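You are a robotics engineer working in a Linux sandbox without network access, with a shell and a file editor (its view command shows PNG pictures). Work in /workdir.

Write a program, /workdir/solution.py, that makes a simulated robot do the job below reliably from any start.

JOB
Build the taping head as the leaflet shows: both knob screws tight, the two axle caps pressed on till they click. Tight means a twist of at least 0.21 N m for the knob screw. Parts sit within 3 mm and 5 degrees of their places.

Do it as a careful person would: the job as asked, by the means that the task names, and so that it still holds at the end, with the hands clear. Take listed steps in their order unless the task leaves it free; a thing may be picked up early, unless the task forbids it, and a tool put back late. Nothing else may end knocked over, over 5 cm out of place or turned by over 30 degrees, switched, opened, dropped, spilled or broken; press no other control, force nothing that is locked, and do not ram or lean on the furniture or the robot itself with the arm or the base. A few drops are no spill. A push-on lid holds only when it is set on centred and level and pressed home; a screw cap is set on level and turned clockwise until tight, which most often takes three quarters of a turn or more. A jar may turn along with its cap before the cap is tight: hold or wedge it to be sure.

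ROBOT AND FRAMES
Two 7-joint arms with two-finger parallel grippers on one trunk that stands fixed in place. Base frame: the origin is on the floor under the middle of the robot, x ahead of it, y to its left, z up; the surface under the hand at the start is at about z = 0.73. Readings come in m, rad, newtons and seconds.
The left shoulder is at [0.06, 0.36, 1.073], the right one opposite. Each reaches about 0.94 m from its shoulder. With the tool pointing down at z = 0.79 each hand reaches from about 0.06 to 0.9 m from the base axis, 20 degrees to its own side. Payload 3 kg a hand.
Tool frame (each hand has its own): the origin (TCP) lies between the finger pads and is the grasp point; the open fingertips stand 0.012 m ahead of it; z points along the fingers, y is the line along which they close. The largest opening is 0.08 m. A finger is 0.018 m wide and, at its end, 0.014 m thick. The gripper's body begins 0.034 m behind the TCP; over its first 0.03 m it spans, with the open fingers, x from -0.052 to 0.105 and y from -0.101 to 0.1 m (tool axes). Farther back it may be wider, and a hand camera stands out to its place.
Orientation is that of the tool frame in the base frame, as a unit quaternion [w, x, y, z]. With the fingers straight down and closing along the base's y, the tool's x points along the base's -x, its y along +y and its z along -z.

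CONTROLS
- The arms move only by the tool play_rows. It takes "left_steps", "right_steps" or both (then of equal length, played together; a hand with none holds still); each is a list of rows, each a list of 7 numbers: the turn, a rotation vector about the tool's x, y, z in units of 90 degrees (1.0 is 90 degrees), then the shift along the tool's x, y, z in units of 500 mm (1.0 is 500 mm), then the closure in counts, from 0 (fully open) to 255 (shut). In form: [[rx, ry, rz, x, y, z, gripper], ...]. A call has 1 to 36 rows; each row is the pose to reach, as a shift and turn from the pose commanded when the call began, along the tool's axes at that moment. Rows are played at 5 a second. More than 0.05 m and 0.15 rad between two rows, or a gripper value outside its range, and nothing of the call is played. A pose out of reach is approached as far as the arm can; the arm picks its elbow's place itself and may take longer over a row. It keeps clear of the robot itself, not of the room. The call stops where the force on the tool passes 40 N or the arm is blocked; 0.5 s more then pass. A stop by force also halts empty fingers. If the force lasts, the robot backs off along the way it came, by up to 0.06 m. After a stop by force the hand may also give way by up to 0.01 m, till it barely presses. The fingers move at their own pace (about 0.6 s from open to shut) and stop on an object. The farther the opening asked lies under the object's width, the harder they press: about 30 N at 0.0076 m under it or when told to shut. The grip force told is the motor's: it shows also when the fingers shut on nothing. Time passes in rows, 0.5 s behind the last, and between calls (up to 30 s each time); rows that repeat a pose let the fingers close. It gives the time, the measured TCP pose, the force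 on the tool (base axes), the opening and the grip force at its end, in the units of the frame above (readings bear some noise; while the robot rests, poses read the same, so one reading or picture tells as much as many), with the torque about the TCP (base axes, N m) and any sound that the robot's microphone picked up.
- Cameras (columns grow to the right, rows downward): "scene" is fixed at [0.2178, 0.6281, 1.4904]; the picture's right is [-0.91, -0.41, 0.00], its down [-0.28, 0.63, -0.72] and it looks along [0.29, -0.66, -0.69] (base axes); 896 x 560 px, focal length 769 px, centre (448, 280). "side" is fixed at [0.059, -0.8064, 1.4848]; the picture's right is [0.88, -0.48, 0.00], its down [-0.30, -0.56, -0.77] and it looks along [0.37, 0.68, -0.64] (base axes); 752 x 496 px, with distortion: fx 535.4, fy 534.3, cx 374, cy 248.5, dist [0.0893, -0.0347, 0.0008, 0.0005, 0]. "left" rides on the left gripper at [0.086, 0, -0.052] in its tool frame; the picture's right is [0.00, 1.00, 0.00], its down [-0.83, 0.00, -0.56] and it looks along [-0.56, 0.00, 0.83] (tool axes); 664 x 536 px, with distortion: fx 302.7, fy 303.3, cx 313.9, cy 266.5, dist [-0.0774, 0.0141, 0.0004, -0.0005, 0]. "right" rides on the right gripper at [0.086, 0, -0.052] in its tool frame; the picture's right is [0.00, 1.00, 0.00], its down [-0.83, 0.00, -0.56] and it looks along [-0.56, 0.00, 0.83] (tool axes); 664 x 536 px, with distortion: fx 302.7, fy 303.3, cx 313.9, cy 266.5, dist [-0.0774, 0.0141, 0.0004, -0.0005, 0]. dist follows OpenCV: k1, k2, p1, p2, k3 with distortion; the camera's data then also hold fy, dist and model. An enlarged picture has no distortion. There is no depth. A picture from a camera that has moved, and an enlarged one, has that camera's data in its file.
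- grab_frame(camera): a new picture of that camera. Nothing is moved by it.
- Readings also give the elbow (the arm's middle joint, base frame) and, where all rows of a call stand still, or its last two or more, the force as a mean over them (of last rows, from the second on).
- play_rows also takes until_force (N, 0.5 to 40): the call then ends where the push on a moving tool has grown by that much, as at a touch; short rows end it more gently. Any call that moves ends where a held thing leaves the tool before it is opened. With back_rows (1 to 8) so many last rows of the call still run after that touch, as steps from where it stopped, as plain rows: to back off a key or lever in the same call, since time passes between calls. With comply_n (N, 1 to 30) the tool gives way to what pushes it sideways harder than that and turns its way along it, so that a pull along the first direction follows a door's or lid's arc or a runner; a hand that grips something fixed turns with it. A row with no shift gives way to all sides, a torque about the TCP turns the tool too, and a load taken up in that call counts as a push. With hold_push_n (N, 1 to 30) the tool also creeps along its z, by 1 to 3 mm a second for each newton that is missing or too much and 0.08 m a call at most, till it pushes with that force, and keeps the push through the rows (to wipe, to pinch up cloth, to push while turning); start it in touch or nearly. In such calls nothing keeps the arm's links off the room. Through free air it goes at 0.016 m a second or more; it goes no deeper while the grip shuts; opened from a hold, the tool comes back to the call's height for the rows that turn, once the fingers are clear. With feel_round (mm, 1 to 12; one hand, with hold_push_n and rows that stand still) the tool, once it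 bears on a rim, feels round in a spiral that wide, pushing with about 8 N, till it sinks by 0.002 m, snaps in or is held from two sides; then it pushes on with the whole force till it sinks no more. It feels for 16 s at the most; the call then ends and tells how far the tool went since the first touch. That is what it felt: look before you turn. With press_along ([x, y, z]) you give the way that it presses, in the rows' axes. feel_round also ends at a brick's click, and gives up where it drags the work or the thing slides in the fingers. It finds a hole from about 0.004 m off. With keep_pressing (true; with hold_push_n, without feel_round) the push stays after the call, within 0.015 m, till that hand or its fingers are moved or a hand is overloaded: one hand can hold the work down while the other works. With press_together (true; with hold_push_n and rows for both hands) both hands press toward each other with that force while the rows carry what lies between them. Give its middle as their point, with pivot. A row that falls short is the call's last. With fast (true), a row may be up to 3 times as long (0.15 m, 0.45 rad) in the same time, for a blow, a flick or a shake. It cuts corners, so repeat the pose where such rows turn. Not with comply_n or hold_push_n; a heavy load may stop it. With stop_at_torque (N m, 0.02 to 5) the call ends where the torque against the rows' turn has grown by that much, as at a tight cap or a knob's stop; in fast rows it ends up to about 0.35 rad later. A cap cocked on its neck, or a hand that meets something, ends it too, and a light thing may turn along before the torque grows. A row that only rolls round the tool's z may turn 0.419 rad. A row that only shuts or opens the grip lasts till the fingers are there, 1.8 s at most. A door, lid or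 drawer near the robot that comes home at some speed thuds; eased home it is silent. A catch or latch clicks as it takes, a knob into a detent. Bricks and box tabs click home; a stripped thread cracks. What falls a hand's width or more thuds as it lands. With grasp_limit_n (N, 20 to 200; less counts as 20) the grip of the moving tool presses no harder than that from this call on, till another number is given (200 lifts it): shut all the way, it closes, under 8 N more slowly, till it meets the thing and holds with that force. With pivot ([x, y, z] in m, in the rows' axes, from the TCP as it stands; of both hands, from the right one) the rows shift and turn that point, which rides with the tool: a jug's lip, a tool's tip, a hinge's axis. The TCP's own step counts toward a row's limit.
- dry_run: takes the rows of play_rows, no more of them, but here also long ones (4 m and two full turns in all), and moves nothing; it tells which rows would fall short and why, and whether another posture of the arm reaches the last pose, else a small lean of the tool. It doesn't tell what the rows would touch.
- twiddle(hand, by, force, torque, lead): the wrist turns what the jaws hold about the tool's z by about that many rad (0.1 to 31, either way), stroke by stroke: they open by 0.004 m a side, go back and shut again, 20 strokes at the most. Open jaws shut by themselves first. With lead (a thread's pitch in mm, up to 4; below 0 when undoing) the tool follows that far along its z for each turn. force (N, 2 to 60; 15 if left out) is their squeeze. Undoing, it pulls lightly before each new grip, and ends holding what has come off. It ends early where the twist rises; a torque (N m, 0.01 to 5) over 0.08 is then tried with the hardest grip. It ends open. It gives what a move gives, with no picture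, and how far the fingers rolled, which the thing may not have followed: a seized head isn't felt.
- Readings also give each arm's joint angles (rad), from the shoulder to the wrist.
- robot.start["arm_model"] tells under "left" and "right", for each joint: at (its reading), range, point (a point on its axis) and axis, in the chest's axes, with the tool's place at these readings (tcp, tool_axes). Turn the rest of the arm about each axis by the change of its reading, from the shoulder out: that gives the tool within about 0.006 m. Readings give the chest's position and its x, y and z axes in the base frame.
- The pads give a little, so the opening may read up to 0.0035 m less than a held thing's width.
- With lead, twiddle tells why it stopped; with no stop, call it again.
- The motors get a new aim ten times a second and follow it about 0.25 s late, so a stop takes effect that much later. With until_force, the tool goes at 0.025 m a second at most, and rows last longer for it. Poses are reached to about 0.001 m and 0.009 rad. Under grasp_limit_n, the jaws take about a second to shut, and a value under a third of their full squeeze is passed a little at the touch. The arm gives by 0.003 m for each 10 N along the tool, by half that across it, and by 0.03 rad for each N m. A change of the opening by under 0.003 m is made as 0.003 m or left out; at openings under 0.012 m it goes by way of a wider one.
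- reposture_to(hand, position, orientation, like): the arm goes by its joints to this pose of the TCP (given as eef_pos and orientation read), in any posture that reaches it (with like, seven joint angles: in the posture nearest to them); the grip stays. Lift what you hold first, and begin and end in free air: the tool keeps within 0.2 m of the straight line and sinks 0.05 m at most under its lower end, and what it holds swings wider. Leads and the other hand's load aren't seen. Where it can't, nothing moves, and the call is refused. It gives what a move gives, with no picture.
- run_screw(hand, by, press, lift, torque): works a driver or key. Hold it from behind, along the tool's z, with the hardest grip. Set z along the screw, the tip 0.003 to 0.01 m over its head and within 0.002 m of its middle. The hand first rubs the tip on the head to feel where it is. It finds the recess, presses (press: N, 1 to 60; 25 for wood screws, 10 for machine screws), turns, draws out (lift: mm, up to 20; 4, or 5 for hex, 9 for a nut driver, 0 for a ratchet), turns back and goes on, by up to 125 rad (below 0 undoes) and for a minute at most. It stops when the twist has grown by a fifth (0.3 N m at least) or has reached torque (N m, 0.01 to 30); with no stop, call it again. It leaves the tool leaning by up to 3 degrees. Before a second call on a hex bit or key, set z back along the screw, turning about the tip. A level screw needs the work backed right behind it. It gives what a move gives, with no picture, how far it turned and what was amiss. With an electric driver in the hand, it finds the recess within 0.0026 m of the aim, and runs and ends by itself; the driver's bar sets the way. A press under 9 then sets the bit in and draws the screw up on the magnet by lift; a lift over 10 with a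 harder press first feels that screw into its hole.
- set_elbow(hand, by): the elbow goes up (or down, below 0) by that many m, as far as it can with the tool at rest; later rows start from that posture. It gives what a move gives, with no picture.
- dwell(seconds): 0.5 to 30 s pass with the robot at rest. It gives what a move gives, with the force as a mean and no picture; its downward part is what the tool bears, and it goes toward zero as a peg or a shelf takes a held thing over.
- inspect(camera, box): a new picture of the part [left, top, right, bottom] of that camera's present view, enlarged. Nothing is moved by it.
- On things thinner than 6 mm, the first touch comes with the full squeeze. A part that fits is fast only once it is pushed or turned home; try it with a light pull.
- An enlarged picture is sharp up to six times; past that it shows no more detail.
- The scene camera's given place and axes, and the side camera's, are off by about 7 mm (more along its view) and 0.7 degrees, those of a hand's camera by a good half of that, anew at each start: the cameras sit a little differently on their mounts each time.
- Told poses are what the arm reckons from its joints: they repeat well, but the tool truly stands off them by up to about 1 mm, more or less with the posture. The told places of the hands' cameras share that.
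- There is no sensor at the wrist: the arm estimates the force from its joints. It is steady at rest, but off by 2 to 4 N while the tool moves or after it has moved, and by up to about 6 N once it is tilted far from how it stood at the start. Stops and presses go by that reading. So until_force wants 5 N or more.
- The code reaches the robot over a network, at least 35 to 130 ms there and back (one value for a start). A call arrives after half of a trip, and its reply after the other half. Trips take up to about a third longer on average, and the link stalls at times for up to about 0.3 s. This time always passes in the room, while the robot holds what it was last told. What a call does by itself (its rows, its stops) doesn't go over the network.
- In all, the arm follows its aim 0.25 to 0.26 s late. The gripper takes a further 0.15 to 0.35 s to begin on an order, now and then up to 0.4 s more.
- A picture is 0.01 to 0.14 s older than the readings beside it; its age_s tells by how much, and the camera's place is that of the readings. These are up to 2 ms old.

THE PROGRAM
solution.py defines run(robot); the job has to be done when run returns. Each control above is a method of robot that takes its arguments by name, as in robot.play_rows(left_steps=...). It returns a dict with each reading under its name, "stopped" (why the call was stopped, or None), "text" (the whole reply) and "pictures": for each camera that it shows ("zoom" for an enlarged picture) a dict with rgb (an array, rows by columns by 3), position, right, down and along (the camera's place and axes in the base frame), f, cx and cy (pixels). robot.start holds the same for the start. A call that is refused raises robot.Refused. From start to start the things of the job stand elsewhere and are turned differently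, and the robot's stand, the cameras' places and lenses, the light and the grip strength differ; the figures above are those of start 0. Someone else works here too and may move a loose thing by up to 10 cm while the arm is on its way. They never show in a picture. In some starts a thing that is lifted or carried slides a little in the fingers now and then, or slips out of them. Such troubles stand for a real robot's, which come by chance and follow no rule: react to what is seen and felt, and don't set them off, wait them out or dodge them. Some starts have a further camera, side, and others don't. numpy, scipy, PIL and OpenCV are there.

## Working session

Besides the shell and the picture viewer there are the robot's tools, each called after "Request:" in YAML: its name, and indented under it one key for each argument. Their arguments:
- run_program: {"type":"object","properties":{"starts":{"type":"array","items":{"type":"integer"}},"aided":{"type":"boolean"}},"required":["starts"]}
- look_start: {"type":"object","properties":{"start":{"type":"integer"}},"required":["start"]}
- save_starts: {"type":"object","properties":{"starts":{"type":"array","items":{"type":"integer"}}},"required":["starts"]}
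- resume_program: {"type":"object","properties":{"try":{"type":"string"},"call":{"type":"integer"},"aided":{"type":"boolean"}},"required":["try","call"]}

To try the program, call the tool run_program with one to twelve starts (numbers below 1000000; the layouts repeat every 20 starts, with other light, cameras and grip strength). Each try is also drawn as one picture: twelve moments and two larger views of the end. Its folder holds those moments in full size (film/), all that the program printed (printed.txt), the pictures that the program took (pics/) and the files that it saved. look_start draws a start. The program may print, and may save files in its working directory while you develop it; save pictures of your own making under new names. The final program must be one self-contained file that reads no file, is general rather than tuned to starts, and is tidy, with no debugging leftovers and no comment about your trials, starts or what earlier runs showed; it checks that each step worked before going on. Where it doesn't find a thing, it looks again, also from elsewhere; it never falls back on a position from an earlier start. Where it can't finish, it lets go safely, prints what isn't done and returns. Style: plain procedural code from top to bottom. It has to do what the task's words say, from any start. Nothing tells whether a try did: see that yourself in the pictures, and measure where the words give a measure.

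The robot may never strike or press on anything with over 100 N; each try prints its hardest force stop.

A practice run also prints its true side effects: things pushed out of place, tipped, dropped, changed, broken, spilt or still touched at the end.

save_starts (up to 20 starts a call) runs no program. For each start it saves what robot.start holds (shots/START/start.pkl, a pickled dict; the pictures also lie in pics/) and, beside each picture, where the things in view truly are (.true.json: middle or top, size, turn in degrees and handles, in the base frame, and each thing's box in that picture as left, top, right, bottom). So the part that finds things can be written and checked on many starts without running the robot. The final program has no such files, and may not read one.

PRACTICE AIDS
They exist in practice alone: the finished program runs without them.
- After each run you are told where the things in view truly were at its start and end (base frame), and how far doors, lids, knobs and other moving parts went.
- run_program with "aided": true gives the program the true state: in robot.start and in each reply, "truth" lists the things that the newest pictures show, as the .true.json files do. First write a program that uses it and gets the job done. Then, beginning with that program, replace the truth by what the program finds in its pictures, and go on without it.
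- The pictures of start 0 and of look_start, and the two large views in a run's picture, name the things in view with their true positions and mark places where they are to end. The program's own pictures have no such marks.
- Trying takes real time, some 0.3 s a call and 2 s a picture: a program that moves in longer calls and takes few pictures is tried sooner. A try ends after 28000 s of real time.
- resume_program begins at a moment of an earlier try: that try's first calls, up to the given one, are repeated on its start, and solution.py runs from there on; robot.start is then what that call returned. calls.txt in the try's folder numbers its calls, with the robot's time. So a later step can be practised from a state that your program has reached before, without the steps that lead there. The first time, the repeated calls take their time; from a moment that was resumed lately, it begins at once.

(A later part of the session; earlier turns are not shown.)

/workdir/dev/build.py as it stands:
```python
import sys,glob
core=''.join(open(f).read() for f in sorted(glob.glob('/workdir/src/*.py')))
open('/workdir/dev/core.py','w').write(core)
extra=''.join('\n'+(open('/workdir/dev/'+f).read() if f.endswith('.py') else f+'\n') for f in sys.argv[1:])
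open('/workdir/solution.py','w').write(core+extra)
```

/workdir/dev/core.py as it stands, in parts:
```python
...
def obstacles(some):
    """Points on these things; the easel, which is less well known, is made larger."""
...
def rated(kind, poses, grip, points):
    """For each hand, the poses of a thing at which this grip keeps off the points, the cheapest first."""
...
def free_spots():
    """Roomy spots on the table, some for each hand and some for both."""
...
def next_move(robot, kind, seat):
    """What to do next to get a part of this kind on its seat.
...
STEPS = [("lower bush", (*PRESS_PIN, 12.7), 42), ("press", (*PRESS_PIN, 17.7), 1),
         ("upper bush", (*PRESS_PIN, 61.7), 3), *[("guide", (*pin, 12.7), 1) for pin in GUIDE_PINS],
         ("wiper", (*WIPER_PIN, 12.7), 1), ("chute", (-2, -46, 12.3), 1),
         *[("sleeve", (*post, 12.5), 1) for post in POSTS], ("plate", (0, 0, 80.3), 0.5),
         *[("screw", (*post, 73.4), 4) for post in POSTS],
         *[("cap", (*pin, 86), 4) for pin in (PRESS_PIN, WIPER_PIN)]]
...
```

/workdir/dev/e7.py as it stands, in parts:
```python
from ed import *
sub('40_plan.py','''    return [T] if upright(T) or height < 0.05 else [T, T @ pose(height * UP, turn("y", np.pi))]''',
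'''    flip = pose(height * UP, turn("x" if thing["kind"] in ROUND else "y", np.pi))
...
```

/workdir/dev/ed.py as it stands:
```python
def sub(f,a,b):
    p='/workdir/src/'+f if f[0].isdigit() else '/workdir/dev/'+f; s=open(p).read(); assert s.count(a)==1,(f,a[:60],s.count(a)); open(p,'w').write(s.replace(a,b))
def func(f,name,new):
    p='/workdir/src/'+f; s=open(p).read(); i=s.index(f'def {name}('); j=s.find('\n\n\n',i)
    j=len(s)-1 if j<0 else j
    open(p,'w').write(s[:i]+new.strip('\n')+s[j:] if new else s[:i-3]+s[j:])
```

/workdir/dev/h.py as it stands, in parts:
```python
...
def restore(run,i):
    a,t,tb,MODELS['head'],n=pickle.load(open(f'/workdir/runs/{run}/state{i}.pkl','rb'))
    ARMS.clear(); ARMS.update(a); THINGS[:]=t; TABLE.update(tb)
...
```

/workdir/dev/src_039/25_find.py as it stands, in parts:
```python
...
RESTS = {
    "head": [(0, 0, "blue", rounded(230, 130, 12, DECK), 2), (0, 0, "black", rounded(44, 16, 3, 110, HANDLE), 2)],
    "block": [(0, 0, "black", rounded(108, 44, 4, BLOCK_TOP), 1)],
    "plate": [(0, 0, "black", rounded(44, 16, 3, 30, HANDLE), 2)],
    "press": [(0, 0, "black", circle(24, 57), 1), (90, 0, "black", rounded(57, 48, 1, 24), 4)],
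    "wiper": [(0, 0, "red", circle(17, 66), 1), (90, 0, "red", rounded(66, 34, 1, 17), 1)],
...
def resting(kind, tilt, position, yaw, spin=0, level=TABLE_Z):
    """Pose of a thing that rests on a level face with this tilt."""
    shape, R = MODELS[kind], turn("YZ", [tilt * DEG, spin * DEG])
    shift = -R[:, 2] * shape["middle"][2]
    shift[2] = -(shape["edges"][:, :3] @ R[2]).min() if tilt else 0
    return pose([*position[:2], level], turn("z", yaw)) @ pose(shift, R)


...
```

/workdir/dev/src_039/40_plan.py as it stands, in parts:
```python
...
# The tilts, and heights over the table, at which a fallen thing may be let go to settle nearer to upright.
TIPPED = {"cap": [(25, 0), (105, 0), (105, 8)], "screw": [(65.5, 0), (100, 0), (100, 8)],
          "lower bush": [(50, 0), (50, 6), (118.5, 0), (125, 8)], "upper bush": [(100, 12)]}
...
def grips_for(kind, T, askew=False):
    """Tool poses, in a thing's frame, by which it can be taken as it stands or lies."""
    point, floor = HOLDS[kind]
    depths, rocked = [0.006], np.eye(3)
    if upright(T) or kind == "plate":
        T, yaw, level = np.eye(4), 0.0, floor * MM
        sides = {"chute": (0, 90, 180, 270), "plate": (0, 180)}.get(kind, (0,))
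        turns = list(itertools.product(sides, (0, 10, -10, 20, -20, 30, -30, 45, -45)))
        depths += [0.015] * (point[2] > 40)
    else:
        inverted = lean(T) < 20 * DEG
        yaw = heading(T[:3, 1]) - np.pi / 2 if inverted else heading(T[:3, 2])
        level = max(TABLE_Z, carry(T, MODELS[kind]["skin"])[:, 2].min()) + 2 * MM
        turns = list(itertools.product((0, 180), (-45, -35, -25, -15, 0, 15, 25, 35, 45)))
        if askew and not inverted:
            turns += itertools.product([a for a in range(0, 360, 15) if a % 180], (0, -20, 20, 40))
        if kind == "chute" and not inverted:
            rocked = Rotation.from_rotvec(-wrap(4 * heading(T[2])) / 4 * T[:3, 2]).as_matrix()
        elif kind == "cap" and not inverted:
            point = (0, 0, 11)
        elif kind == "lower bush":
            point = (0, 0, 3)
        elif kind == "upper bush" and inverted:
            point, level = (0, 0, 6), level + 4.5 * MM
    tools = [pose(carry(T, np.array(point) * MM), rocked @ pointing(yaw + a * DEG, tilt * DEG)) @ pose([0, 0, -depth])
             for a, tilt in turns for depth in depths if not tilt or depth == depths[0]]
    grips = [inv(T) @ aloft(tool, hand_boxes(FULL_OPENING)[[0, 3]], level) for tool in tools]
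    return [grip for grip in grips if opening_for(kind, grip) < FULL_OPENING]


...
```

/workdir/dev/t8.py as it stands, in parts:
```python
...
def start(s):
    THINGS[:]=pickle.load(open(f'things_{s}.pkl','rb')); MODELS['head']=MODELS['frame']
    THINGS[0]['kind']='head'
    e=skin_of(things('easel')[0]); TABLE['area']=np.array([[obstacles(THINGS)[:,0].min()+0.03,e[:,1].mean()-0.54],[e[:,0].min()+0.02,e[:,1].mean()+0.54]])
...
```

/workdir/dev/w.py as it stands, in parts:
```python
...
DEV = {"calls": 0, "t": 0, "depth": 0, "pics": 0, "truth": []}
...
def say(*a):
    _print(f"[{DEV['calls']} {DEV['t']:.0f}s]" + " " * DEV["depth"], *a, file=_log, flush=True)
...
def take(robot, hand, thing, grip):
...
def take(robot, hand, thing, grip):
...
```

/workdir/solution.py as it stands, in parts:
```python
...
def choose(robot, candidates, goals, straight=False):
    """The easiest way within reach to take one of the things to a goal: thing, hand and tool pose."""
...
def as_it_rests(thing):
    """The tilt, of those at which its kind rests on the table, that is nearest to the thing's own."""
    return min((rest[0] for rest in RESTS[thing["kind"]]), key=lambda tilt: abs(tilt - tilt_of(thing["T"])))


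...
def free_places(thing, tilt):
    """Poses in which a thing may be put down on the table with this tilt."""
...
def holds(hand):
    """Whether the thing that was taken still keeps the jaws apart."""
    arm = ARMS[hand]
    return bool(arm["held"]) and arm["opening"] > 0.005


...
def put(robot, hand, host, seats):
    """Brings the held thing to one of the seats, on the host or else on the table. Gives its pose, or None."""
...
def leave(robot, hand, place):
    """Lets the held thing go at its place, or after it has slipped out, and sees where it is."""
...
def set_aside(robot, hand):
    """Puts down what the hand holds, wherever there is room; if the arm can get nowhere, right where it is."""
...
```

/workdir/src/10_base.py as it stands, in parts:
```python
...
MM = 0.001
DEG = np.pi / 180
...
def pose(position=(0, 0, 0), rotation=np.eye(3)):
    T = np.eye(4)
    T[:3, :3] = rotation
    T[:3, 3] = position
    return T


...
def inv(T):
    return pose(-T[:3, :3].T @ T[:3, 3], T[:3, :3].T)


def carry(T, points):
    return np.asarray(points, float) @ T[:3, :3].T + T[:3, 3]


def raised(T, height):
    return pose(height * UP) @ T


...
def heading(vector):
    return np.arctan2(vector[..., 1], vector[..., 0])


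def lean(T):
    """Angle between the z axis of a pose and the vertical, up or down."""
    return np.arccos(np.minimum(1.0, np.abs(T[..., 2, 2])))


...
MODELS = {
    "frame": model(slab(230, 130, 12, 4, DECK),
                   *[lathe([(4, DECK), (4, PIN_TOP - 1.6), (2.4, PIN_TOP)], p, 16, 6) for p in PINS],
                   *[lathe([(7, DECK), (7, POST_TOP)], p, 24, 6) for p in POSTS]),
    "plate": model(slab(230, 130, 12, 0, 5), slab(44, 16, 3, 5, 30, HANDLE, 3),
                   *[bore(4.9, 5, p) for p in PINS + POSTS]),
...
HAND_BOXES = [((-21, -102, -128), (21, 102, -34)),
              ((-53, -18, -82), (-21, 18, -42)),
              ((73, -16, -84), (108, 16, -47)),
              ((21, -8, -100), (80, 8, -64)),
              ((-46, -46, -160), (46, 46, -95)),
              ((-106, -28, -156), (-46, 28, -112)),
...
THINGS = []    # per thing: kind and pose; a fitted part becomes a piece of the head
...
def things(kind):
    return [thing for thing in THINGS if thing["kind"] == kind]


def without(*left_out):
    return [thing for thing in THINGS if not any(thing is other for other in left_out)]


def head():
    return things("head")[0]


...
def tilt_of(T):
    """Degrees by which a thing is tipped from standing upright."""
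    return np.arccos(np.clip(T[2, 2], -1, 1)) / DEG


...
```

```bash
cd /workdir; for s in 180 182; do echo == $s; grep -nE "step 12" runs/040_start$s/log.txt | head -1; sed -n '/step 12/,$p' runs/040_start$s/log.txt | grep -E "next_move|take|leave|find |grasp|approach|rake|shift|play_rows|lowered" | cut -c1-210 | head -40; done; grep -E "leant|HOVER|REFUSED" runs/040_start*/log.txt | cut -c1-200
```

```text
== 180
387:[533 826s] ===== step 12 screw
[533 826s]  > rake  screw@[ 0.505 -0.186  0.747]
[539 844s]   approach ('right', '[ 0.5054 -0.1814  0.7788]y80t20.0', 'z', array([ 0.06,  0.34, -0.94]), 'd', array([-0.036,  0.   ]))
[540 846s]   play_rows {'until_force': 6} | stopped in row 9 (right hand): the force on the tool changed by as much as was asked; the commanded pose now lies on the row's line, as far along as the tool got | F 
[541 850s]   play_rows {'hold_push_n': 8, 'press_along': [0.34352040297115816, -0.004451264525345335, 0.9391346649904148]} |  | F [2.3, 0.8, 10.1] M [-0.04, 0.11, 0.13] gap 0.0 z 0.7796
[551 868s]    find screw ['[ 0.47  -0.187  0.747] 0.67/1.16 t180', '[ 0.47  -0.187  0.747] 0.68/0.96 t179', '[ 0.558 -0.417  0.763] 0.34/0.94 t41']
[554 875s]    find cap ['[ 0.519 -0.152  0.738] 0.76/1.61 t0', '[ 0.519 -0.152  0.738] 0.65/1.50 t180', '[ 0.519 -0.153  0.739] 0.59/1.43 t90', '[ 0.519 -0.152  0.735] 0.75/1.40 t178', '[ 0.519 -0.152  0.738] 0
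[557 880s]  < rake = True cpu5.0
[559 880s]  < next_move = (cap@[ 0.519 -0.152  0.738], right, [ 0.5215 -0.1538  0.7475]y-31t30.0, ([0.6566 0.338  0.73  ]y0t0.0, [0.5366 0.338  0.73  ]y0t0.0, [0.6566 0.418  0.73  ]y0t0.0, [ 0.4366 -0.642   0.7
[559 880s] < next_move = (cap@[ 0.519 -0.152  0.738], right, [ 0.5215 -0.1538  0.7475]y-31t30.0, ([0.6566 0.338  0.73  ]y0t0.0, [0.5366 0.338  0.73  ]y0t0.0, [0.6566 0.418  0.73  ]y0t0.0, [ 0.4366 -0.642   0.73
[559 880s] > take  right cap@[ 0.519 -0.152  0.738] [ 0.003  -0.      0.0174]y0t30.0
[568 901s]   play_rows {'until_force': 10} |  | F [0.4, 1.9, -0.1] M [-0.2, 0.28, 0.28] gap 0.03 z 0.7477
[569 902s]  < grasp = True cpu0.0
[570 906s] < take = True cpu0.4
[578 916s]  play_rows {'until_force': 10} |  | F [-1.2, -0.9, 0.5] M [0.0, 0.08, 0.28] gap 0.017 z 0.7475
[578 916s]  lowered True [-0.1 -0.  -0.2]
[578 916s] > leave  right [ 0.4366 -0.642   0.73  ]y10t0.0
[581 921s] < leave = None cpu0.0
[581 921s]  > rake  screw@[ 0.47  -0.187  0.747]
[586 937s]   approach ('right', '[ 0.4687 -0.1799  0.7778]y-260t10.0', 'z', array([-0.03,  0.17, -0.98]), 'd', array([ 0.   , -0.036]))
[587 939s]   play_rows {'until_force': 6} | stopped in row 9 (right hand): the force on the tool changed by as much as was asked; the commanded pose now lies on the row's line, as far along as the tool got | F 
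[588 944s]   play_rows {'hold_push_n': 8, 'press_along': [0.1762969063795487, 0.004254773127491468, 0.9843278405626013]} |  | F [0.3, 3.3, 7.3] M [-0.09, 0.23, 0.16] gap 0.0 z 0.7786
[598 962s]    find screw ['[ 0.47  -0.223  0.747] 0.69/1.18 t180', '[ 0.56  -0.421  0.766] 0.36/1.16 t0', '[ 0.563 -0.421  0.759] 0.47/1.07 t43', '[ 0.47  -0.223  0.747] 0.68/0.96 t179', '[ 0.47 -0.23  0.74] 0.
[601 970s]  < rake = True cpu3.2
[601 970s]   > rake  screw@[ 0.47  -0.223  0.747]
[606 984s]    approach ('right', '[ 0.4734 -0.2171  0.7778]y60t10.0', 'z', array([ 0.09,  0.15, -0.98]), 'd', array([ 0.   , -0.036]))
[607 986s]    play_rows {'until_force': 6} | stopped in row 9 (right hand): the force on the tool changed by as much as was asked; the commanded pose now lies on the row's line, as far along as the tool got | F
[608 990s]    play_rows {'hold_push_n': 8, 'press_along': [0.17303924529449727, 0.0003472777754690305, 0.9849148689029202]} |  | F [2.2, 1.2, 7.6] M [-0.02, 0.43, 0.25] gap 0.0 z 0.7784
[618 1008s]     find screw ['[ 0.47  -0.259  0.748] 0.66/1.14 t180', '[ 0.566 -0.428  0.754] 0.37/0.97 t21', '[ 0.47  -0.259  0.748] 0.69/0.96 t179']
[621 1015s]   < rake = True cpu2.6
[621 1015s]    > rake  screw@[ 0.47  -0.259  0.747]
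[626 1028s]     approach ('right', '[ 0.4664 -0.2645  0.7778]y60t10.0', 'z', array([-0.09, -0.15, -0.98]), 'd', array([-0.031,  0.018]))
[627 1030s]     play_rows {'until_force': 6} | stopped in row 9 (right hand): the force on the tool changed by as much as was asked; the commanded pose now lies on the row's line, as far along as the tool got |
[628 1035s]     play_rows {'hold_push_n': 8, 'press_along': [-0.17596833810041565, 0.004103715635804298, 0.984387273131951]} |  | F [1.9, -0.3, 6.8] M [-0.15, 0.07, 0.21] gap 0.0 z 0.7786
[638 1052s]      find screw ['[ 0.439 -0.24   0.747] 0.68/1.17 t180', '[ 0.439 -0.24   0.747] 0.70/0.98 t179']
[641 1059s]    < rake = True cpu2.6
[641 1059s]     > rake  screw@[ 0.439 -0.241  0.747]
[646 1072s]      approach ('right', '[ 0.4424 -0.2345  0.7778]y60t10.0', 'z', array([ 0.09,  0.15, -0.98]), 'd', array([ 0.   , -0.036]))
[647 1075s]      play_rows {'until_force': 6} | stopped in row 9 (right hand): the force on the tool changed by as much as was asked; the commanded pose now lies on the row's line, as far along as the tool got 
[648 1079s]      play_rows {'hold_push_n': 8, 'press_along': [0.1706566017696795, 0.003050293923541907, 0.985325844570924]} |  | F [0.4, 4.0, 9.9] M [-0.16, 0.12, 0.12] gap 0.0 z 0.7783
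[658 1097s]       find screw ['[ 0.438 -0.277  0.747] 0.67/1.15 t180', '[ 0.439 -0.277  0.747] 0.68/0.96 t179']
== 182
346:[467 740s] ===== step 12 screw
[469 740s] < next_move = (screw@[ 0.44  -0.265  0.74 ], right, [ 0.4406 -0.2568  0.7503]y83t0.0, ([0.6067 0.4636 0.7332]y0t65.5, [0.6089 0.4557 0.7332]y30t65.5, [0.6147 0.4498 0.7332]y60t65.5, [0.6227 0.4477 0.
[469 740s] > take  right screw@[ 0.44  -0.265  0.74 ] [-0.0055  0.      0.0295]y-0t65.5
[478 754s]   play_rows {'until_force': 10} |  | F [-0.4, 0.6, 1.7] M [-0.13, -0.01, 0.09] gap 0.0386 z 0.7514
[479 755s]  < grasp = True cpu0.0
[480 758s] < take = True cpu0.4
[488 768s]  play_rows {'until_force': 10} |  | F [0.4, 0.7, 3.7] M [-0.15, 0.14, 0.2] gap 0.0267 z 0.7516
[488 768s]  lowered True [0.3 0.3 0.5]
[488 768s] > leave  right [ 0.6089 -0.5243  0.7332]y30t65.5
[491 772s] < leave = None cpu0.1
[493 772s] < next_move = (screw@[ 0.622 -0.516  0.74 ], right, [ 0.6325 -0.5092  0.7492]y32t35.0, ([ 0.4652 -0.4221  0.7485]y90t0.1, [ 0.4654 -0.3581  0.7485]y90t0.1), block@[ 0.465 -0.39   0.746]) cpu0.1
[493 772s] > take  right screw@[ 0.622 -0.516  0.74 ] [-0.0029  0.      0.0322]y-1t29.2
[502 782s]   play_rows {'until_force': 10} |  | F [0.7, -0.8, -0.8] M [-0.1, 0.03, 0.01] gap 0.0399 z 0.7484
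[503 783s]  < grasp = True cpu0.0
[504 785s]  play_rows {} | stopped in row 9 (right hand): the held thing left the tool; the commanded pose is now the measured one | F [0.3, -0.2, 1.1] M [-0.02, -0.08, -0.08] gap 0.0 z 0.8428
[515 803s]   find screw ['[ 0.583 -0.465  0.748] 0.66/1.17 t180', '[ 0.583 -0.465  0.749] 0.69/0.99 t179', '[ 0.462 -0.355  0.751] 0.33/0.93 t27', '[ 0.585 -0.474  0.74 ] 0.43/0.80 t65', '[ 0.586 -0.46   0.729]
[518 810s] < take = False cpu3.1
[518 810s]  > rake  screw@[ 0.583 -0.465  0.747]
[523 821s]   approach ('right', '[ 0.5778 -0.4691  0.7779]y40t10.0', 'z', array([-0.13, -0.11, -0.98]), 'd', array([0.036, 0.   ]))
[524 824s]   play_rows {'until_force': 6} |  | F [-1.0, 0.2, 0.8] M [-0.06, -0.07, 0.19] gap 0.0 z 0.7665
[534 841s]    find screw ['[ 0.671 -0.437  0.748] 0.69/1.19 t180', '[ 0.67  -0.437  0.748] 0.70/1.00 t180', '[ 0.459 -0.351  0.747] 0.37/0.97 t12']
[537 849s]  < rake = True cpu3.7
[537 849s]   > rake  screw@[ 0.67  -0.436  0.748]
[542 860s]    approach ('right', '[ 0.6755 -0.4317  0.7779]y40t10.0', 'z', array([ 0.13,  0.11, -0.98]), 'd', array([ 0.018, -0.031]))
[543 863s]    play_rows {'until_force': 6} | stopped in row 9 (right hand): the force on the tool changed by as much as was asked; the commanded pose now lies on the row's line, as far along as the tool got | F
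[544 867s]    play_rows {'hold_push_n': 8, 'press_along': [0.172189208976487, -0.0008026017764360686, 0.9850635675642666]} |  | F [-0.8, 0.8, 9.0] M [0.16, 0.28, 0.08] gap 0.0 z 0.7791
[554 885s]     find screw ['[ 0.688 -0.467  0.748] 0.67/1.16 t180', '[ 0.688 -0.467  0.748] 0.68/0.97 t179', '[ 0.464 -0.355  0.754] 0.31/0.91 t26', '[ 0.694 -0.465  0.73 ] 0.65/0.81 t37', '[ 0.799 -0.644  0.74
[557 893s]   < rake = True cpu3.5
[557 893s]    > rake  screw@[ 0.688 -0.467  0.747]
[562 904s]     approach ('right', '[ 0.6829 -0.471   0.7779]y40t10.0', 'z', array([-0.13, -0.11, -0.98]), 'd', array([ 0.031, -0.018]))
[563 906s]     play_rows {'until_force': 6} | stopped in row 10 (right hand): the force on the tool changed by as much as was asked; the commanded pose now lies on the row's line, as far along as the tool got |
[564 910s]     play_rows {'hold_push_n': 8, 'press_along': [-0.17577518399909933, 0.003296027685221795, 0.984424817287527]} |  | F [-1.1, 0.1, 6.8] M [-0.13, 0.01, 0.02] gap 0.0 z 0.7791
[574 928s]      find screw ['[ 0.719 -0.485  0.748] 0.69/1.16 t180', '[ 0.466 -0.424  0.758] 0.40/1.00 t43', '[ 0.719 -0.485  0.748] 0.67/0.95 t179', '[ 0.725 -0.482  0.73 ] 0.65/0.81 t38', '[ 0.719 -0.491  0.7
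[577 936s]    < rake = True cpu4.0
[577 936s]     > rake  screw@[ 0.72  -0.485  0.747]
[582 948s]      approach ('right', '[ 0.7247 -0.4802  0.7778]y40t10.0', 'z', array([ 0.13,  0.11, -0.98]), 'd', array([ 0.   , -0.036]))
[583 950s]      play_rows {'until_force': 6} | stopped in row 10 (right hand): the force on the tool changed by as much as was asked; the commanded pose now lies on the row's line, as far along as the tool got 
[584 954s]      play_rows {'hold_push_n': 8, 'press_along': [0.1727783427567317, 0.005051693321967415, 0.9849477776353517]} |  | F [2.1, 1.6, 8.3] M [0.03, 0.35, 0.19] gap 0.0 z 0.7791
[594 972s]       find screw ['[ 0.46  -0.425  0.766] 0.36/1.16 t0', '[ 0.719 -0.522  0.748] 0.64/1.12 t180', '[ 0.466 -0.353  0.757] 0.43/1.03 t37', '[ 0.465 -0.433  0.756] 0.41/1.01 t40', '[ 0.719 -0.521  0.74
[603 989s]     < rake = True cpu4.1
[603 989s]      > rake  screw@[ 0.719 -0.521  0.747]
runs/040_start177/log.txt:[100 147s]  HOVER right True 0.037 [ 0.533  -0.0848  0.7459]y-222t10.0
runs/040_start178/log.txt:[592 1038s]  HOVER right True 0.016 [ 0.7213 -0.1383  0.7458]y-257t10.0
runs/040_start179/log.txt:[428 554s]  HOVER right True 0.022 [ 0.5672 -0.245   0.7504]y-225t0.0
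runs/040_start180/log.txt:[427 563s]   HOVER right False 0.148 [0.389  0.0846 0.8413]y-265t0.2
runs/040_start183/log.txt:[614 1077s]  HOVER right True 0.016 [ 0.8272 -0.2169  0.7468]y5t20.0
```

```bash
cd /workdir/dev; grep -n -A12 "^RESTS" ../src/25_find.py; grep -n -A10 "^def resting" ../src/25_find.py;  grep -n -A8 "^def block_holes" ../src/*.py; sed -n '/step 11/,/step 12/p' ../runs/040_start180/log.txt | grep -E "next_move|take|leave|find |grasp|approach|rake|shift|play_rows|lowered|HOVER|travel|dry" | cut -c1-200 | head -50
```

```text
11:RESTS = {
12-    "head": [(0, 0, "blue", rounded(230, 130, 12, DECK), 2), (0, 0, "black", rounded(44, 16, 3, 110, HANDLE), 2)],
13-    "block": [(0, 0, "black", rounded(108, 44, 4, BLOCK_TOP), 1)],
14-    "plate": [(0, 0, "black", rounded(44, 16, 3, 30, HANDLE), 2)],
15-    "press": [(0, 0, "black", circle(24, 57), 1), (90, 0, "black", rounded(57, 48, 1, 24), 4)],
16-    "wiper": [(0, 0, "red", circle(17, 66), 1), (90, 0, "red", rounded(66, 34, 1, 17), 1)],
17-    "chute": [(0, 0, "green", rounded(58, 18, 4, 66), 2), (90, 0, "green", rounded(66, 18, 4, 55), 2),
18-              *[(90, spin, "green", rounded(66, 58, 1, 12), 4) for spin in (90, -90)]],
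19-    "sleeve": [(0, 0, "dark", circle(7.5, 67), 1), (90, 0, "light", rounded(66, 12, 1, 20), 1)],
20-    "guide": [(0, 0, "dark", circle(4.5, 65), 1), (90, 0, "light", rounded(66, 22, 1, 14), 1)],
21-    "upper bush": [(0, 0, "orange", circle(15, 18), 1), (61.5, 0, "orange", circle(12, 12), 8),
22-                   (180, 0, "orange", circle(15, 5), 1)],
23-    "lower bush": [(0, 0, "orange", circle(15, 5), 1), (118.5, 0, "orange", circle(12, 12), 8),
32:def resting(kind, tilt, position, yaw, spin=0, level=TABLE_Z):
33-    """Pose of a thing that rests on a level face with this tilt."""
34-    shape, R = MODELS[kind], turn("YZ", [tilt * DEG, spin * DEG])
35-    shift = -R[:, 2] * shape["middle"][2]
36-    shift[2] = -(shape["edges"][:, :3] @ R[2]).min() if tilt else 0
37-    return pose([*position[:2], level], turn("z", yaw)) @ pose(shift, R)
38-
39-
40-def leaning_plate(tilt, spin):
41-    """How the plate rests with one edge on the table and the other on something else."""
42-    handle = carry(resting("plate", tilt, (0, 0), 0, spin, 0), rounded(44, 16, 3, 30, HANDLE) * MM) / MM
../src/25_find.py:158:def block_holes():
../src/25_find.py-159-    """The poses of a screw in the free holes of the block."""
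../src/25_find.py-160-    stands = [block["T"] @ pose(np.array([*hole, BLOCK_TOP - SHANK]) * MM)
../src/25_find.py-161-              for block in things("block") for hole in BLOCK_HOLES]
../src/25_find.py-162-    return [T for T in stands if all(norm(screw["T"][:3, 3] - T[:3, 3]) > 0.01 for screw in things("screw"))]
../src/25_find.py-163-
../src/25_find.py-164-
../src/25_find.py-165-def find(kind, views, others, area=TABLE_AREA, fallen=False):
../src/25_find.py-166-    """What the views show that may be a thing of this kind, the clearest first.
[375 492s] < next_move = (screw@[ 0.575 -0.259  0.74 ], right, [ 0.5682 -0.2672  0.7497]y50t25.0, ([ 0.5649 -0.4231  0.748 ]y-270t0.0, [ 0.5648 -0.3591  0.748 ]y-270t0.0), block@[ 0.565 -0.391  0.745]
[375 492s] > take  right screw@[ 0.575 -0.259  0.74 ] [-0.0039 -0.      0.0316]y-180t40.5
[384 504s]   play_rows {'until_force': 10} |  | F [1.7, -1.2, -1.4] M [0.17, 0.13, 0.3] gap 0.04 z 0.7507
[385 505s]  < grasp = True cpu0.0
[386 509s] < take = True cpu0.2
[396 519s]  play_rows {'until_force': 10} |  | F [0.9, 2.2, -1.6] M [-0.39, 0.2, 0.35] gap 0.0267 z 0.7796
[396 519s]  lowered True [-0.1  0.1 -0.2]
[396 519s] > leave  right [ 0.5657 -0.3586  0.7483]y-130t0.0
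[407 538s]   find screw ['[ 0.566 -0.358  0.766] 0.66/1.46 t0', '[ 0.566 -0.358  0.766] 0.71/1.31 t2', '[ 0.565 -0.358  0.767] 0.71/1.21 t1', '[ 0.565 -0.348  0.77 ] 0.40/1.10 t65', '[ 0.566 -0.358  0
[410 547s] < leave = None cpu4.0
[412 547s] < next_move = (screw@[ 0.566 -0.358  0.766], right, [ 0.5656 -0.3582  0.7813]y47t0.0, ([0.3891 0.0843 0.808 ]y-85t0.0), head@[ 0.445 -0.009  0.788]) cpu0.0
[412 547s] > take  right screw@[ 0.566 -0.358  0.766] [0.    0.    0.033]y0t0.0
[421 555s]   play_rows {'until_force': 10} |  | F [0.4, 1.6, -2.4] M [-0.26, 0.21, 0.17] gap 0.0397 z 0.7821
[422 557s]  < grasp = True cpu0.0
[423 560s] < take = True cpu0.2
[426 562s]   play_rows {} | heard: thud / stopped in row 8 (right hand): the held thing left the tool; the commanded pose is now the measured one | F [1.3, 0.2, -0.3] M [-0.18, 0.18, 0.17] gap 0.0 z 0
[427 563s]   travel FAILED right [0.389  0.0846 0.8933]y-265t0.2 at [ 0.5005 -0.1963  0.9237]y65t0.5
[427 563s]   HOVER right False 0.148 [0.389  0.0846 0.8413]y-265t0.2
[427 563s] > leave  right None
[438 580s]   find screw ['[ 0.505 -0.186  0.747] 0.69/1.19 t180', '[ 0.505 -0.186  0.747] 0.68/0.98 t179', '[ 0.51  -0.182  0.74 ] 0.42/0.78 t66', '[ 0.5   -0.18   0.729] 0.59/0.75 t45']
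[441 587s] < leave = None cpu2.8
[443 587s] < next_move = (screw@[ 0.649 -0.328  0.74 ], right, [ 0.6498 -0.3218  0.7496]y78t25.0, ([0.5904 0.3059 0.7332]y-150t65.5, [0.5846 0.3117 0.7332]y-120t65.5, [ 0.4207 -0.642   0.7332]y0t65.5,
[443 587s] > take  right screw@[ 0.649 -0.328  0.74 ] [-0.006   0.      0.0269]y-0t89.5
[452 598s]   play_rows {'until_force': 10} |  | F [1.3, -0.4, 0.2] M [0.11, 0.18, 0.18] gap 0.04 z 0.7509
[453 600s]  < grasp = True cpu0.0
[454 603s] < take = True cpu0.2
[462 613s]  play_rows {'until_force': 10} |  | F [0.2, -0.3, 0.1] M [0.03, -0.06, 0.23] gap 0.027 z 0.7506
[462 613s]  lowered True [ 0.3 -0.9  0.4]
[462 613s] > leave  right [ 0.4207 -0.642   0.7332]y0t65.5
[465 618s] < leave = None cpu0.1
[467 618s] < next_move = (screw@[ 0.437 -0.64   0.741], right, [ 0.4486 -0.6387  0.7496]y6t35.0, ([ 0.5655 -0.4226  0.7483]y90t0.0, [ 0.5657 -0.3586  0.7483]y90t0.0), block@[ 0.566 -0.391  0.745]) cpu
[467 618s] > take  right screw@[ 0.437 -0.64   0.741] [-0.003  -0.      0.0322]y0t29.7
[476 630s]   play_rows {'until_force': 10} |  | F [0.2, 1.9, -1.3] M [-0.25, 0.29, 0.35] gap 0.04 z 0.7497
[477 631s]  < grasp = True cpu0.0
[478 635s] < take = True cpu0.2
[488 645s]  play_rows {'until_force': 10} |  | F [1.1, 0.8, -1.7] M [0.04, 0.04, 0.22] gap 0.0265 z 0.7816
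[488 645s]  lowered True [-0.6 -0.2  0.6]
[488 645s] > leave  right [ 0.566  -0.4223  0.7484]y40t0.1
[499 664s]   find screw ['[ 0.566 -0.422  0.766] 0.65/1.45 t0', '[ 0.566 -0.422  0.766] 0.69/1.29 t1', '[ 0.566 -0.424  0.766] 0.70/1.21 t7', '[ 0.556 -0.422  0.77 ] 0.35/1.06 t65', '[ 0.506 -0.183  0
[502 672s] < leave = None cpu3.8
[504 672s] < next_move = (screw@[ 0.566 -0.423  0.766], right, [ 0.5656 -0.4226  0.7814]y39t0.1, ([0.3891 0.0843 0.808 ]y-85t0.0), head@[ 0.445 -0.009  0.788]) cpu0.0
[504 672s] > take  right screw@[ 0.566 -0.423  0.766] [-0.    -0.     0.033]y-0t0.0
[513 681s]   play_rows {'until_force': 10} |  | F [1.0, -1.1, -0.7] M [0.03, 0.26, 0.17] gap 0.0394 z 0.7814
[514 682s]  < grasp = True cpu0.0
[515 685s] < take = True cpu0.2
[526 699s]  play_rows {'until_force': 10} | stopped in row 9 (right hand): the force on the tool changed by as much as was asked; the commanded pose now lies on the row's line, as far along as the too
[526 699s]  lowered True [-0.4  0.2  2.5]
```

```bash
cd /workdir/dev; sed -n 23,30p ../src/25_find.py; cat > t52.py <<'EOF'
from h import *
import sys
full=list(core.HAND_BOXES); old=[b for b in full if b[0][0]!=-106]
core.in_reach=lambda *a: True
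core.make_room=lambda *a: None
core.is_parked=lambda h: False
core.rake=lambda *a: False
core.shift_head=lambda *a: False
core.tip_frame=lambda *a: False
core.blockers=lambda t: []
if len(sys.argv)>2: exec(sys.argv[2])
STEP={'lower bush':0,'upper bush':2,'screw':12,'cap':14,'press':1,'guide':5,'wiper':6,'chute':7,'sleeve':9}
def chain(run,kind,rest,spot,yaw):
    i=STEP[kind]; restore(run,i); t=things(kind)[0]; THINGS[:]=[x for x in THINGS if x is t or x['kind']!=kind]
    s=free_spots()[spot]; t['T']=resting(kind,rest[0],s,yaw*DEG,rest[1]); k,place,stop=STEPS[i]; out=[]
    for n in range(6):
        try: th,hand,tool,goals,host=next_move(None,kind,raised(pose(np.array(place)*MM),stop*MM))
        except Trouble: return out+['FAIL']
        grip=inv(th['T'])@tool; r=rated(kind,goals,grip,obstacles(without(th)))[hand]; G=r[0][1]
        out.append(f"{np.sign(tool[2,0])*lean(tool)/DEG:.0f}>{np.sign((G@grip)[2,0])*lean(G@grip)/DEG:.0f}@{tilt_of(G):.0f}h{(carry(G,MODELS[kind]['skin'])[:,2].min()-0.73)*1000:.0f}")
        if host is head(): return out
        if host: t['T']=G; continue
        tl=tilt_of(G); rs=max([x[0] for x in RESTS[kind] if x[0]<=tl+3])
        spin=-heading(-G[2])/DEG if kind=='chute' and rs else 0
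        t['T']=resting(kind,rs,carry(G,MODELS[kind]['middle'])[:2],heading(G[:3,2]) if rs else heading(G[:3,0]),spin)
    return out+['LONG']
for kind in sys.argv[1].split(','):
    for rest in RESTS[kind]:
        if rest[0]==0 and kind!='screw': continue
        for run,spot,yaw in (('040_start172',0,20),('040_start175',4,130)):
            res=[]
            for B in (old,full):
                core.HAND_BOXES[:]=B; res.append(chain(run,kind,rest,spot,yaw))
            print(kind,rest[:2],run[-3:],res[0],'' if res[0]==res[1] else '  NOW '+str(res[1]),flush=True)
EOF
(timeout 560 python t52.py 'screw,cap,chute' > a.txt 2>&1 &) ; timeout 560 python t52.py 'upper bush,lower bush,press,guide,wiper,sleeve' > b.txt 2>&1; sleep 5; cat a.txt b.txt | tr -d "'" | cut -c1-250
```

```text
    "lower bush": [(0, 0, "orange", circle(15, 5), 1), (118.5, 0, "orange", circle(12, 12), 8),
                   (180, 0, "orange", circle(15, 18), 1)],
    "screw": [(65.5, 0, "red", circle(13, 16, (9, 0)), 8), (90, 0, "red", circle(12, 14, (11, 0)), 8),
              (180, 0, "red", circle(14, 10), 1)],
    "cap": [(0, 0, "yellow", circle(9, 12), 1), (90, 0, "yellow", circle(9, 9), 8),
            (180, 0, "yellow", circle(9, 12), 1)],
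}

screw (65.5, 0) 172 [25>-41@0h17, 0>-0@0h77] 
screw (65.5, 0) 175 [-25>41@0h18, 0>-0@0h78] 
screw (90, 0) 172 [-25>65@0h17, 0>-0@0h77]   NOW [15>-10@66h0, -25>41@0h17, 0>-0@0h77]
screw (90, 0) 175 [45>-45@0h18, 0>-0@0h78] 
screw (180, 0) 172 [-25>55@100h8, -25>65@0h17, 0>-0@0h77]   NOW [FAIL]
screw (180, 0) 175 [-25>55@100h8, -25>65@0h18, 0>-0@0h78]   NOW [FAIL]
cap (90, 0) 172 [35>-55@0h90] 
cap (90, 0) 175 [45>-45@0h91] 
cap (180, 0) 172 [45>-30@105h8, 35>-55@0h90] 
cap (180, 0) 175 [45>-30@105h8, 35>-55@0h91] 
chute (90, 0) 172 [-35>55@0h0, -0>-0@0h13] 
chute (90, 0) 175 [45>-45@0h0, -0>0@0h14] 
chute (90, 90) 172 [45>-45@0h0, -0>-0@0h13] 
chute (90, 90) 175 [45>-45@0h0, -0>-0@0h14] 
chute (90, -90) 172 [45>-45@0h13] 
chute (90, -90) 175 [-25>65@0h14] 
upper bush (61.5, 0) 172 [-25>37@0h0, 10>10@0h66] 
upper bush (61.5, 0) 175 [-25>36@0h0, -10>-10@0h65] 
upper bush (180, 0) 172 [45>-35@100h12, -25>-25@62h0, 35>-26@0h0, -10>-10@0h66] 
upper bush (180, 0) 175 [45>-35@100h12, 35>-26@0h0, -10>-10@0h65] 
lower bush (118.5, 0) 172 [-25>44@50h0, -0>-0@0h55] 
lower bush (118.5, 0) 175 [-25>43@50h0, -0>0@0h55] 
lower bush (180, 0) 172 [45>-17@118h0, -0>-0@118h0, -25>44@50h0, -0>-0@0h55] 
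lower bush (180, 0) 175 [45>-16@118h0, 45>-24@50h0, -0>0@0h55] 
press (90, 0) 172 [-25>65@0h0, -0>-0@0h19]   NOW [FAIL]
press (90, 0) 175 [45>-45@0h19] 
guide (90, 0) 172 [45>-45@0h14] 
guide (90, 0) 175 [45>-45@0h14] 
wiper (90, 0) 172 [45>-45@0h14] 
wiper (90, 0) 175 [45>-45@0h14] 
sleeve (90, 0) 172 [45>-45@0h14] 
sleeve (90, 0) 175 [45>-45@0h14] 
```

```bash
cd /workdir/dev; cat > e61.py <<'EOF'
from ed import *
sub('40_plan.py',"(-45, -35, -25, -15, 0, 15, 25, 35, 45)))","(-50, -45, -35, -30, -25, -15, 0, 15, 25, 30, 35, 45, 50)))")
sub('40_plan.py','[(65.5, 0), (100, 0), (100, 8)],','[(65.5, 0), (100, 0), (100, 8), (110, 4)],')
EOF
python e61.py; python build.py w.py 'MAX_CALLS=1700'; python - <<'EOF'
s=open('t52.py').read()
s=s.replace("(('040_start172',0,20),('040_start175',4,130))","CASES").replace("for B in (old,full):","for B in (full,):").replace("res[0],'' if res[0]==res[1] else '  NOW '+str(res[1])","res[0],round(time.time()-t0)").replace("            res=[]","            res=[]; t0=time.time()")
s=s.replace("if len(sys.argv)>2","CASES=(('040_start172',0,20),('040_start175',4,130),('040_start177',7,250),('040_start183',2,75))\nif len(sys.argv)>2")
open('t52.py','w').write(s)
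EOF
(timeout 560 python t52.py 'screw,cap,chute' > a.txt 2>&1 &) ; timeout 560 python t52.py 'upper bush,lower bush,press,guide,wiper,sleeve' > b.txt 2>&1; sleep 5; cat a.txt b.txt | tr -d "'" | cut -c1-250
```

```text
screw (65.5, 0) 172 [25>-41@0h17, 0>-0@0h77] 0
screw (65.5, 0) 175 [-30>36@0h18, 0>-0@0h78] 0
screw (65.5, 0) 177 [-0>-0@66h0, 30>-36@0h17, -0>-0@0h78] 2
screw (65.5, 0) 183 [-0>-0@66h0, 35>-31@0h18, -0>-0@0h77] 4
screw (90, 0) 172 [15>-10@66h0, -30>36@0h17, 0>-0@0h77] 1
screw (90, 0) 175 [45>-45@0h18, 0>-0@0h78] 0
screw (90, 0) 177 [-0>-24@66h0, 30>-36@0h17, -0>-0@0h78] 1
screw (90, 0) 183 [-0>-0@90h0, 45>-45@0h18, -0>-0@0h77] 3
screw (180, 0) 172 [-25>45@110h4, -15>9@66h0, -25>41@0h17, 0>-0@0h77] 10
screw (180, 0) 175 [45>-25@110h4, -0>-0@90h0, 45>-45@0h18, 0>-0@0h78] 11
screw (180, 0) 177 [-25>45@110h4, -15>9@66h0, 25>-41@0h17, -0>-0@0h78] 11
screw (180, 0) 183 [-25>45@110h4, -0>-0@90h0, 45>-45@0h18, -0>-0@0h77] 12
cap (90, 0) 172 [35>-55@0h90] 0
cap (90, 0) 175 [45>-45@0h91] 0
cap (90, 0) 177 [-0>-0@90h0, 45>-45@0h90] 4
cap (90, 0) 183 [45>-45@0h90] 0
cap (180, 0) 172 [45>-30@105h8, 35>-55@0h90] 10
cap (180, 0) 175 [45>-30@105h8, 35>-55@0h91] 10
cap (180, 0) 177 [45>-30@105h8, 45>-45@0h90] 12
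cap (180, 0) 183 [45>-30@105h8, -0>-0@90h0, 45>-45@0h90] 17
chute (90, 0) 172 [-35>55@0h0, -0>-0@0h13] 2
chute (90, 0) 175 [45>-45@0h0, -0>0@0h14] 2
chute (90, 0) 177 [-0>-0@90h0, 45>-45@0h0, -0>-0@0h14] 4
chute (90, 0) 183 [45>-45@0h0, -0>-0@0h13] 2
chute (90, 90) 172 [45>-45@0h0, -0>-0@0h13] 2
chute (90, 90) 175 [45>-45@0h0, -0>-0@0h14] 2
chute (90, 90) 177 [-0>-0@90h0, 45>-45@0h0, -0>-0@0h14] 3
chute (90, 90) 183 [45>-45@0h0, -0>0@0h13] 1
chute (90, -90) 172 [45>-45@0h13] 0
chute (90, -90) 175 [-25>65@0h14] 0
chute (90, -90) 177 [-0>-0@90h0, 45>-45@0h14] 2
chute (90, -90) 183 [45>-45@0h13] 0
upper bush (61.5, 0) 172 [-30>32@0h0, 10>10@0h66] 3
upper bush (61.5, 0) 175 [-30>31@0h0, -10>-10@0h65] 3
upper bush (61.5, 0) 177 [-0>-0@62h0, -25>36@0h0, -10>-10@0h65] 7
upper bush (61.5, 0) 183 [-30>31@0h0, -10>-10@0h65] 3
upper bush (180, 0) 172 [45>-35@100h12, -30>-30@62h0, 35>-26@0h0, -10>-10@0h66] 10
upper bush (180, 0) 175 [45>-35@100h12, 35>-26@0h0, -10>-10@0h65] 7
upper bush (180, 0) 177 [0>0@180h0, -30>50@100h12, -30>31@0h0, 10>10@0h65] 19
upper bush (180, 0) 183 [45>-35@100h12, -15>-15@62h0, 35>-26@0h0, -10>-10@0h65] 12
lower bush (118.5, 0) 172 [-25>44@50h0, -0>-0@0h55] 2
lower bush (118.5, 0) 175 [-25>43@50h0, -0>0@0h55] 2
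lower bush (118.5, 0) 177 [-0>-0@118h0, 45>-24@50h0, -0>-0@0h55] 5
lower bush (118.5, 0) 183 [-20>-20@118h0, -25>44@50h0, -0>-0@0h55] 4
lower bush (180, 0) 172 [45>-17@118h0, -0>-0@118h0, -25>44@50h0, -0>-0@0h55] 18
lower bush (180, 0) 175 [45>-16@118h0, 45>-24@50h0, -0>0@0h55] 13
lower bush (180, 0) 177 [45>-17@118h0, 45>-24@50h0, -0>0@0h55] 12
lower bush (180, 0) 183 [45>-16@118h0, 45>-24@50h0, -0>-0@0h55] 11
press (90, 0) 172 [50>-40@0h19] 0
press (90, 0) 175 [50>-40@0h19] 0
press (90, 0) 177 [-0>-0@90h0, 50>-40@0h19] 3
press (90, 0) 183 [-30>60@0h0, 10>10@0h19] 3
guide (90, 0) 172 [45>-45@0h14] 0
guide (90, 0) 175 [45>-45@0h14] 0
guide (90, 0) 177 [-0>-0@90h0, 45>-45@0h14] 3
guide (90, 0) 183 [45>-45@0h0, -0>0@0h14] 2
wiper (90, 0) 172 [-30>60@0h14] 0
wiper (90, 0) 175 [45>-45@0h14] 0
wiper (90, 0) 177 [-0>-0@90h0, -30>60@0h14] 4
wiper (90, 0) 183 [45>-45@0h14] 0
sleeve (90, 0) 172 [45>-45@0h14] 0
sleeve (90, 0) 175 [45>-45@0h14] 0
sleeve (90, 0) 177 [35>-55@0h14] 0
sleeve (90, 0) 183 [45>-45@0h13] 0
```

```bash
cd /workdir/dev; cat >> w.py <<'EOF'

TOPPLE = []
_fe5 = fetch_early
def fetch_early(robot):
    _fe5(robot)
    if not TOPPLE: return
    g = np.random.default_rng(int(robot.start["pictures"]["left"]["rgb"].sum()) % 100000)
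    extra = [("press", 0, (70,)), ("cap", 0, (70, 160)), ("upper bush", 0, (62, 135)), ("wiper", 0, (70,)), ("lower bush", 0, (70, 118.5)), ("chute", 0, (70,))]
    DEV["step"] = -1
    for kind, k, tilts in TOPPLE + [extra[i] for i in g.choice(len(extra), 2, replace=False)]:
        thing = things(kind)[k]
        for tilt in tilts:
            for attempt in range(3):
                places = [raised(T, 0.005) for T in free_places(thing, tilt)]
                plan = choose(robot, [thing], places); direct = bool(plan)
                if not plan:
                    places = free_places(thing, as_it_rests(thing)); plan = choose(robot, [thing], places)
                if plan and take(robot, plan[1], thing, inv(thing["T"]) @ plan[2]):
                    place = put(robot, plan[1], None, places)
                    if place is None and holds(plan[1]): set_aside(robot, plan[1])
                    else: leave(robot, plan[1], place)
                    if direct: break
            say("TOPPLED", kind, tilt, "->", round(tilt_of(thing["T"])))
EOF
python build.py w.py 'MAX_CALLS=2200; TOPPLE=[("screw",0,(138,)),("screw",1,(138,))]'; tail -3 ../solution.py
```

```text
            say("TOPPLED", kind, tilt, "->", round(tilt_of(thing["T"])))

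MAX_CALLS=2200; TOPPLE=[("screw",0,(138,)),("screw",1,(138,))]
```

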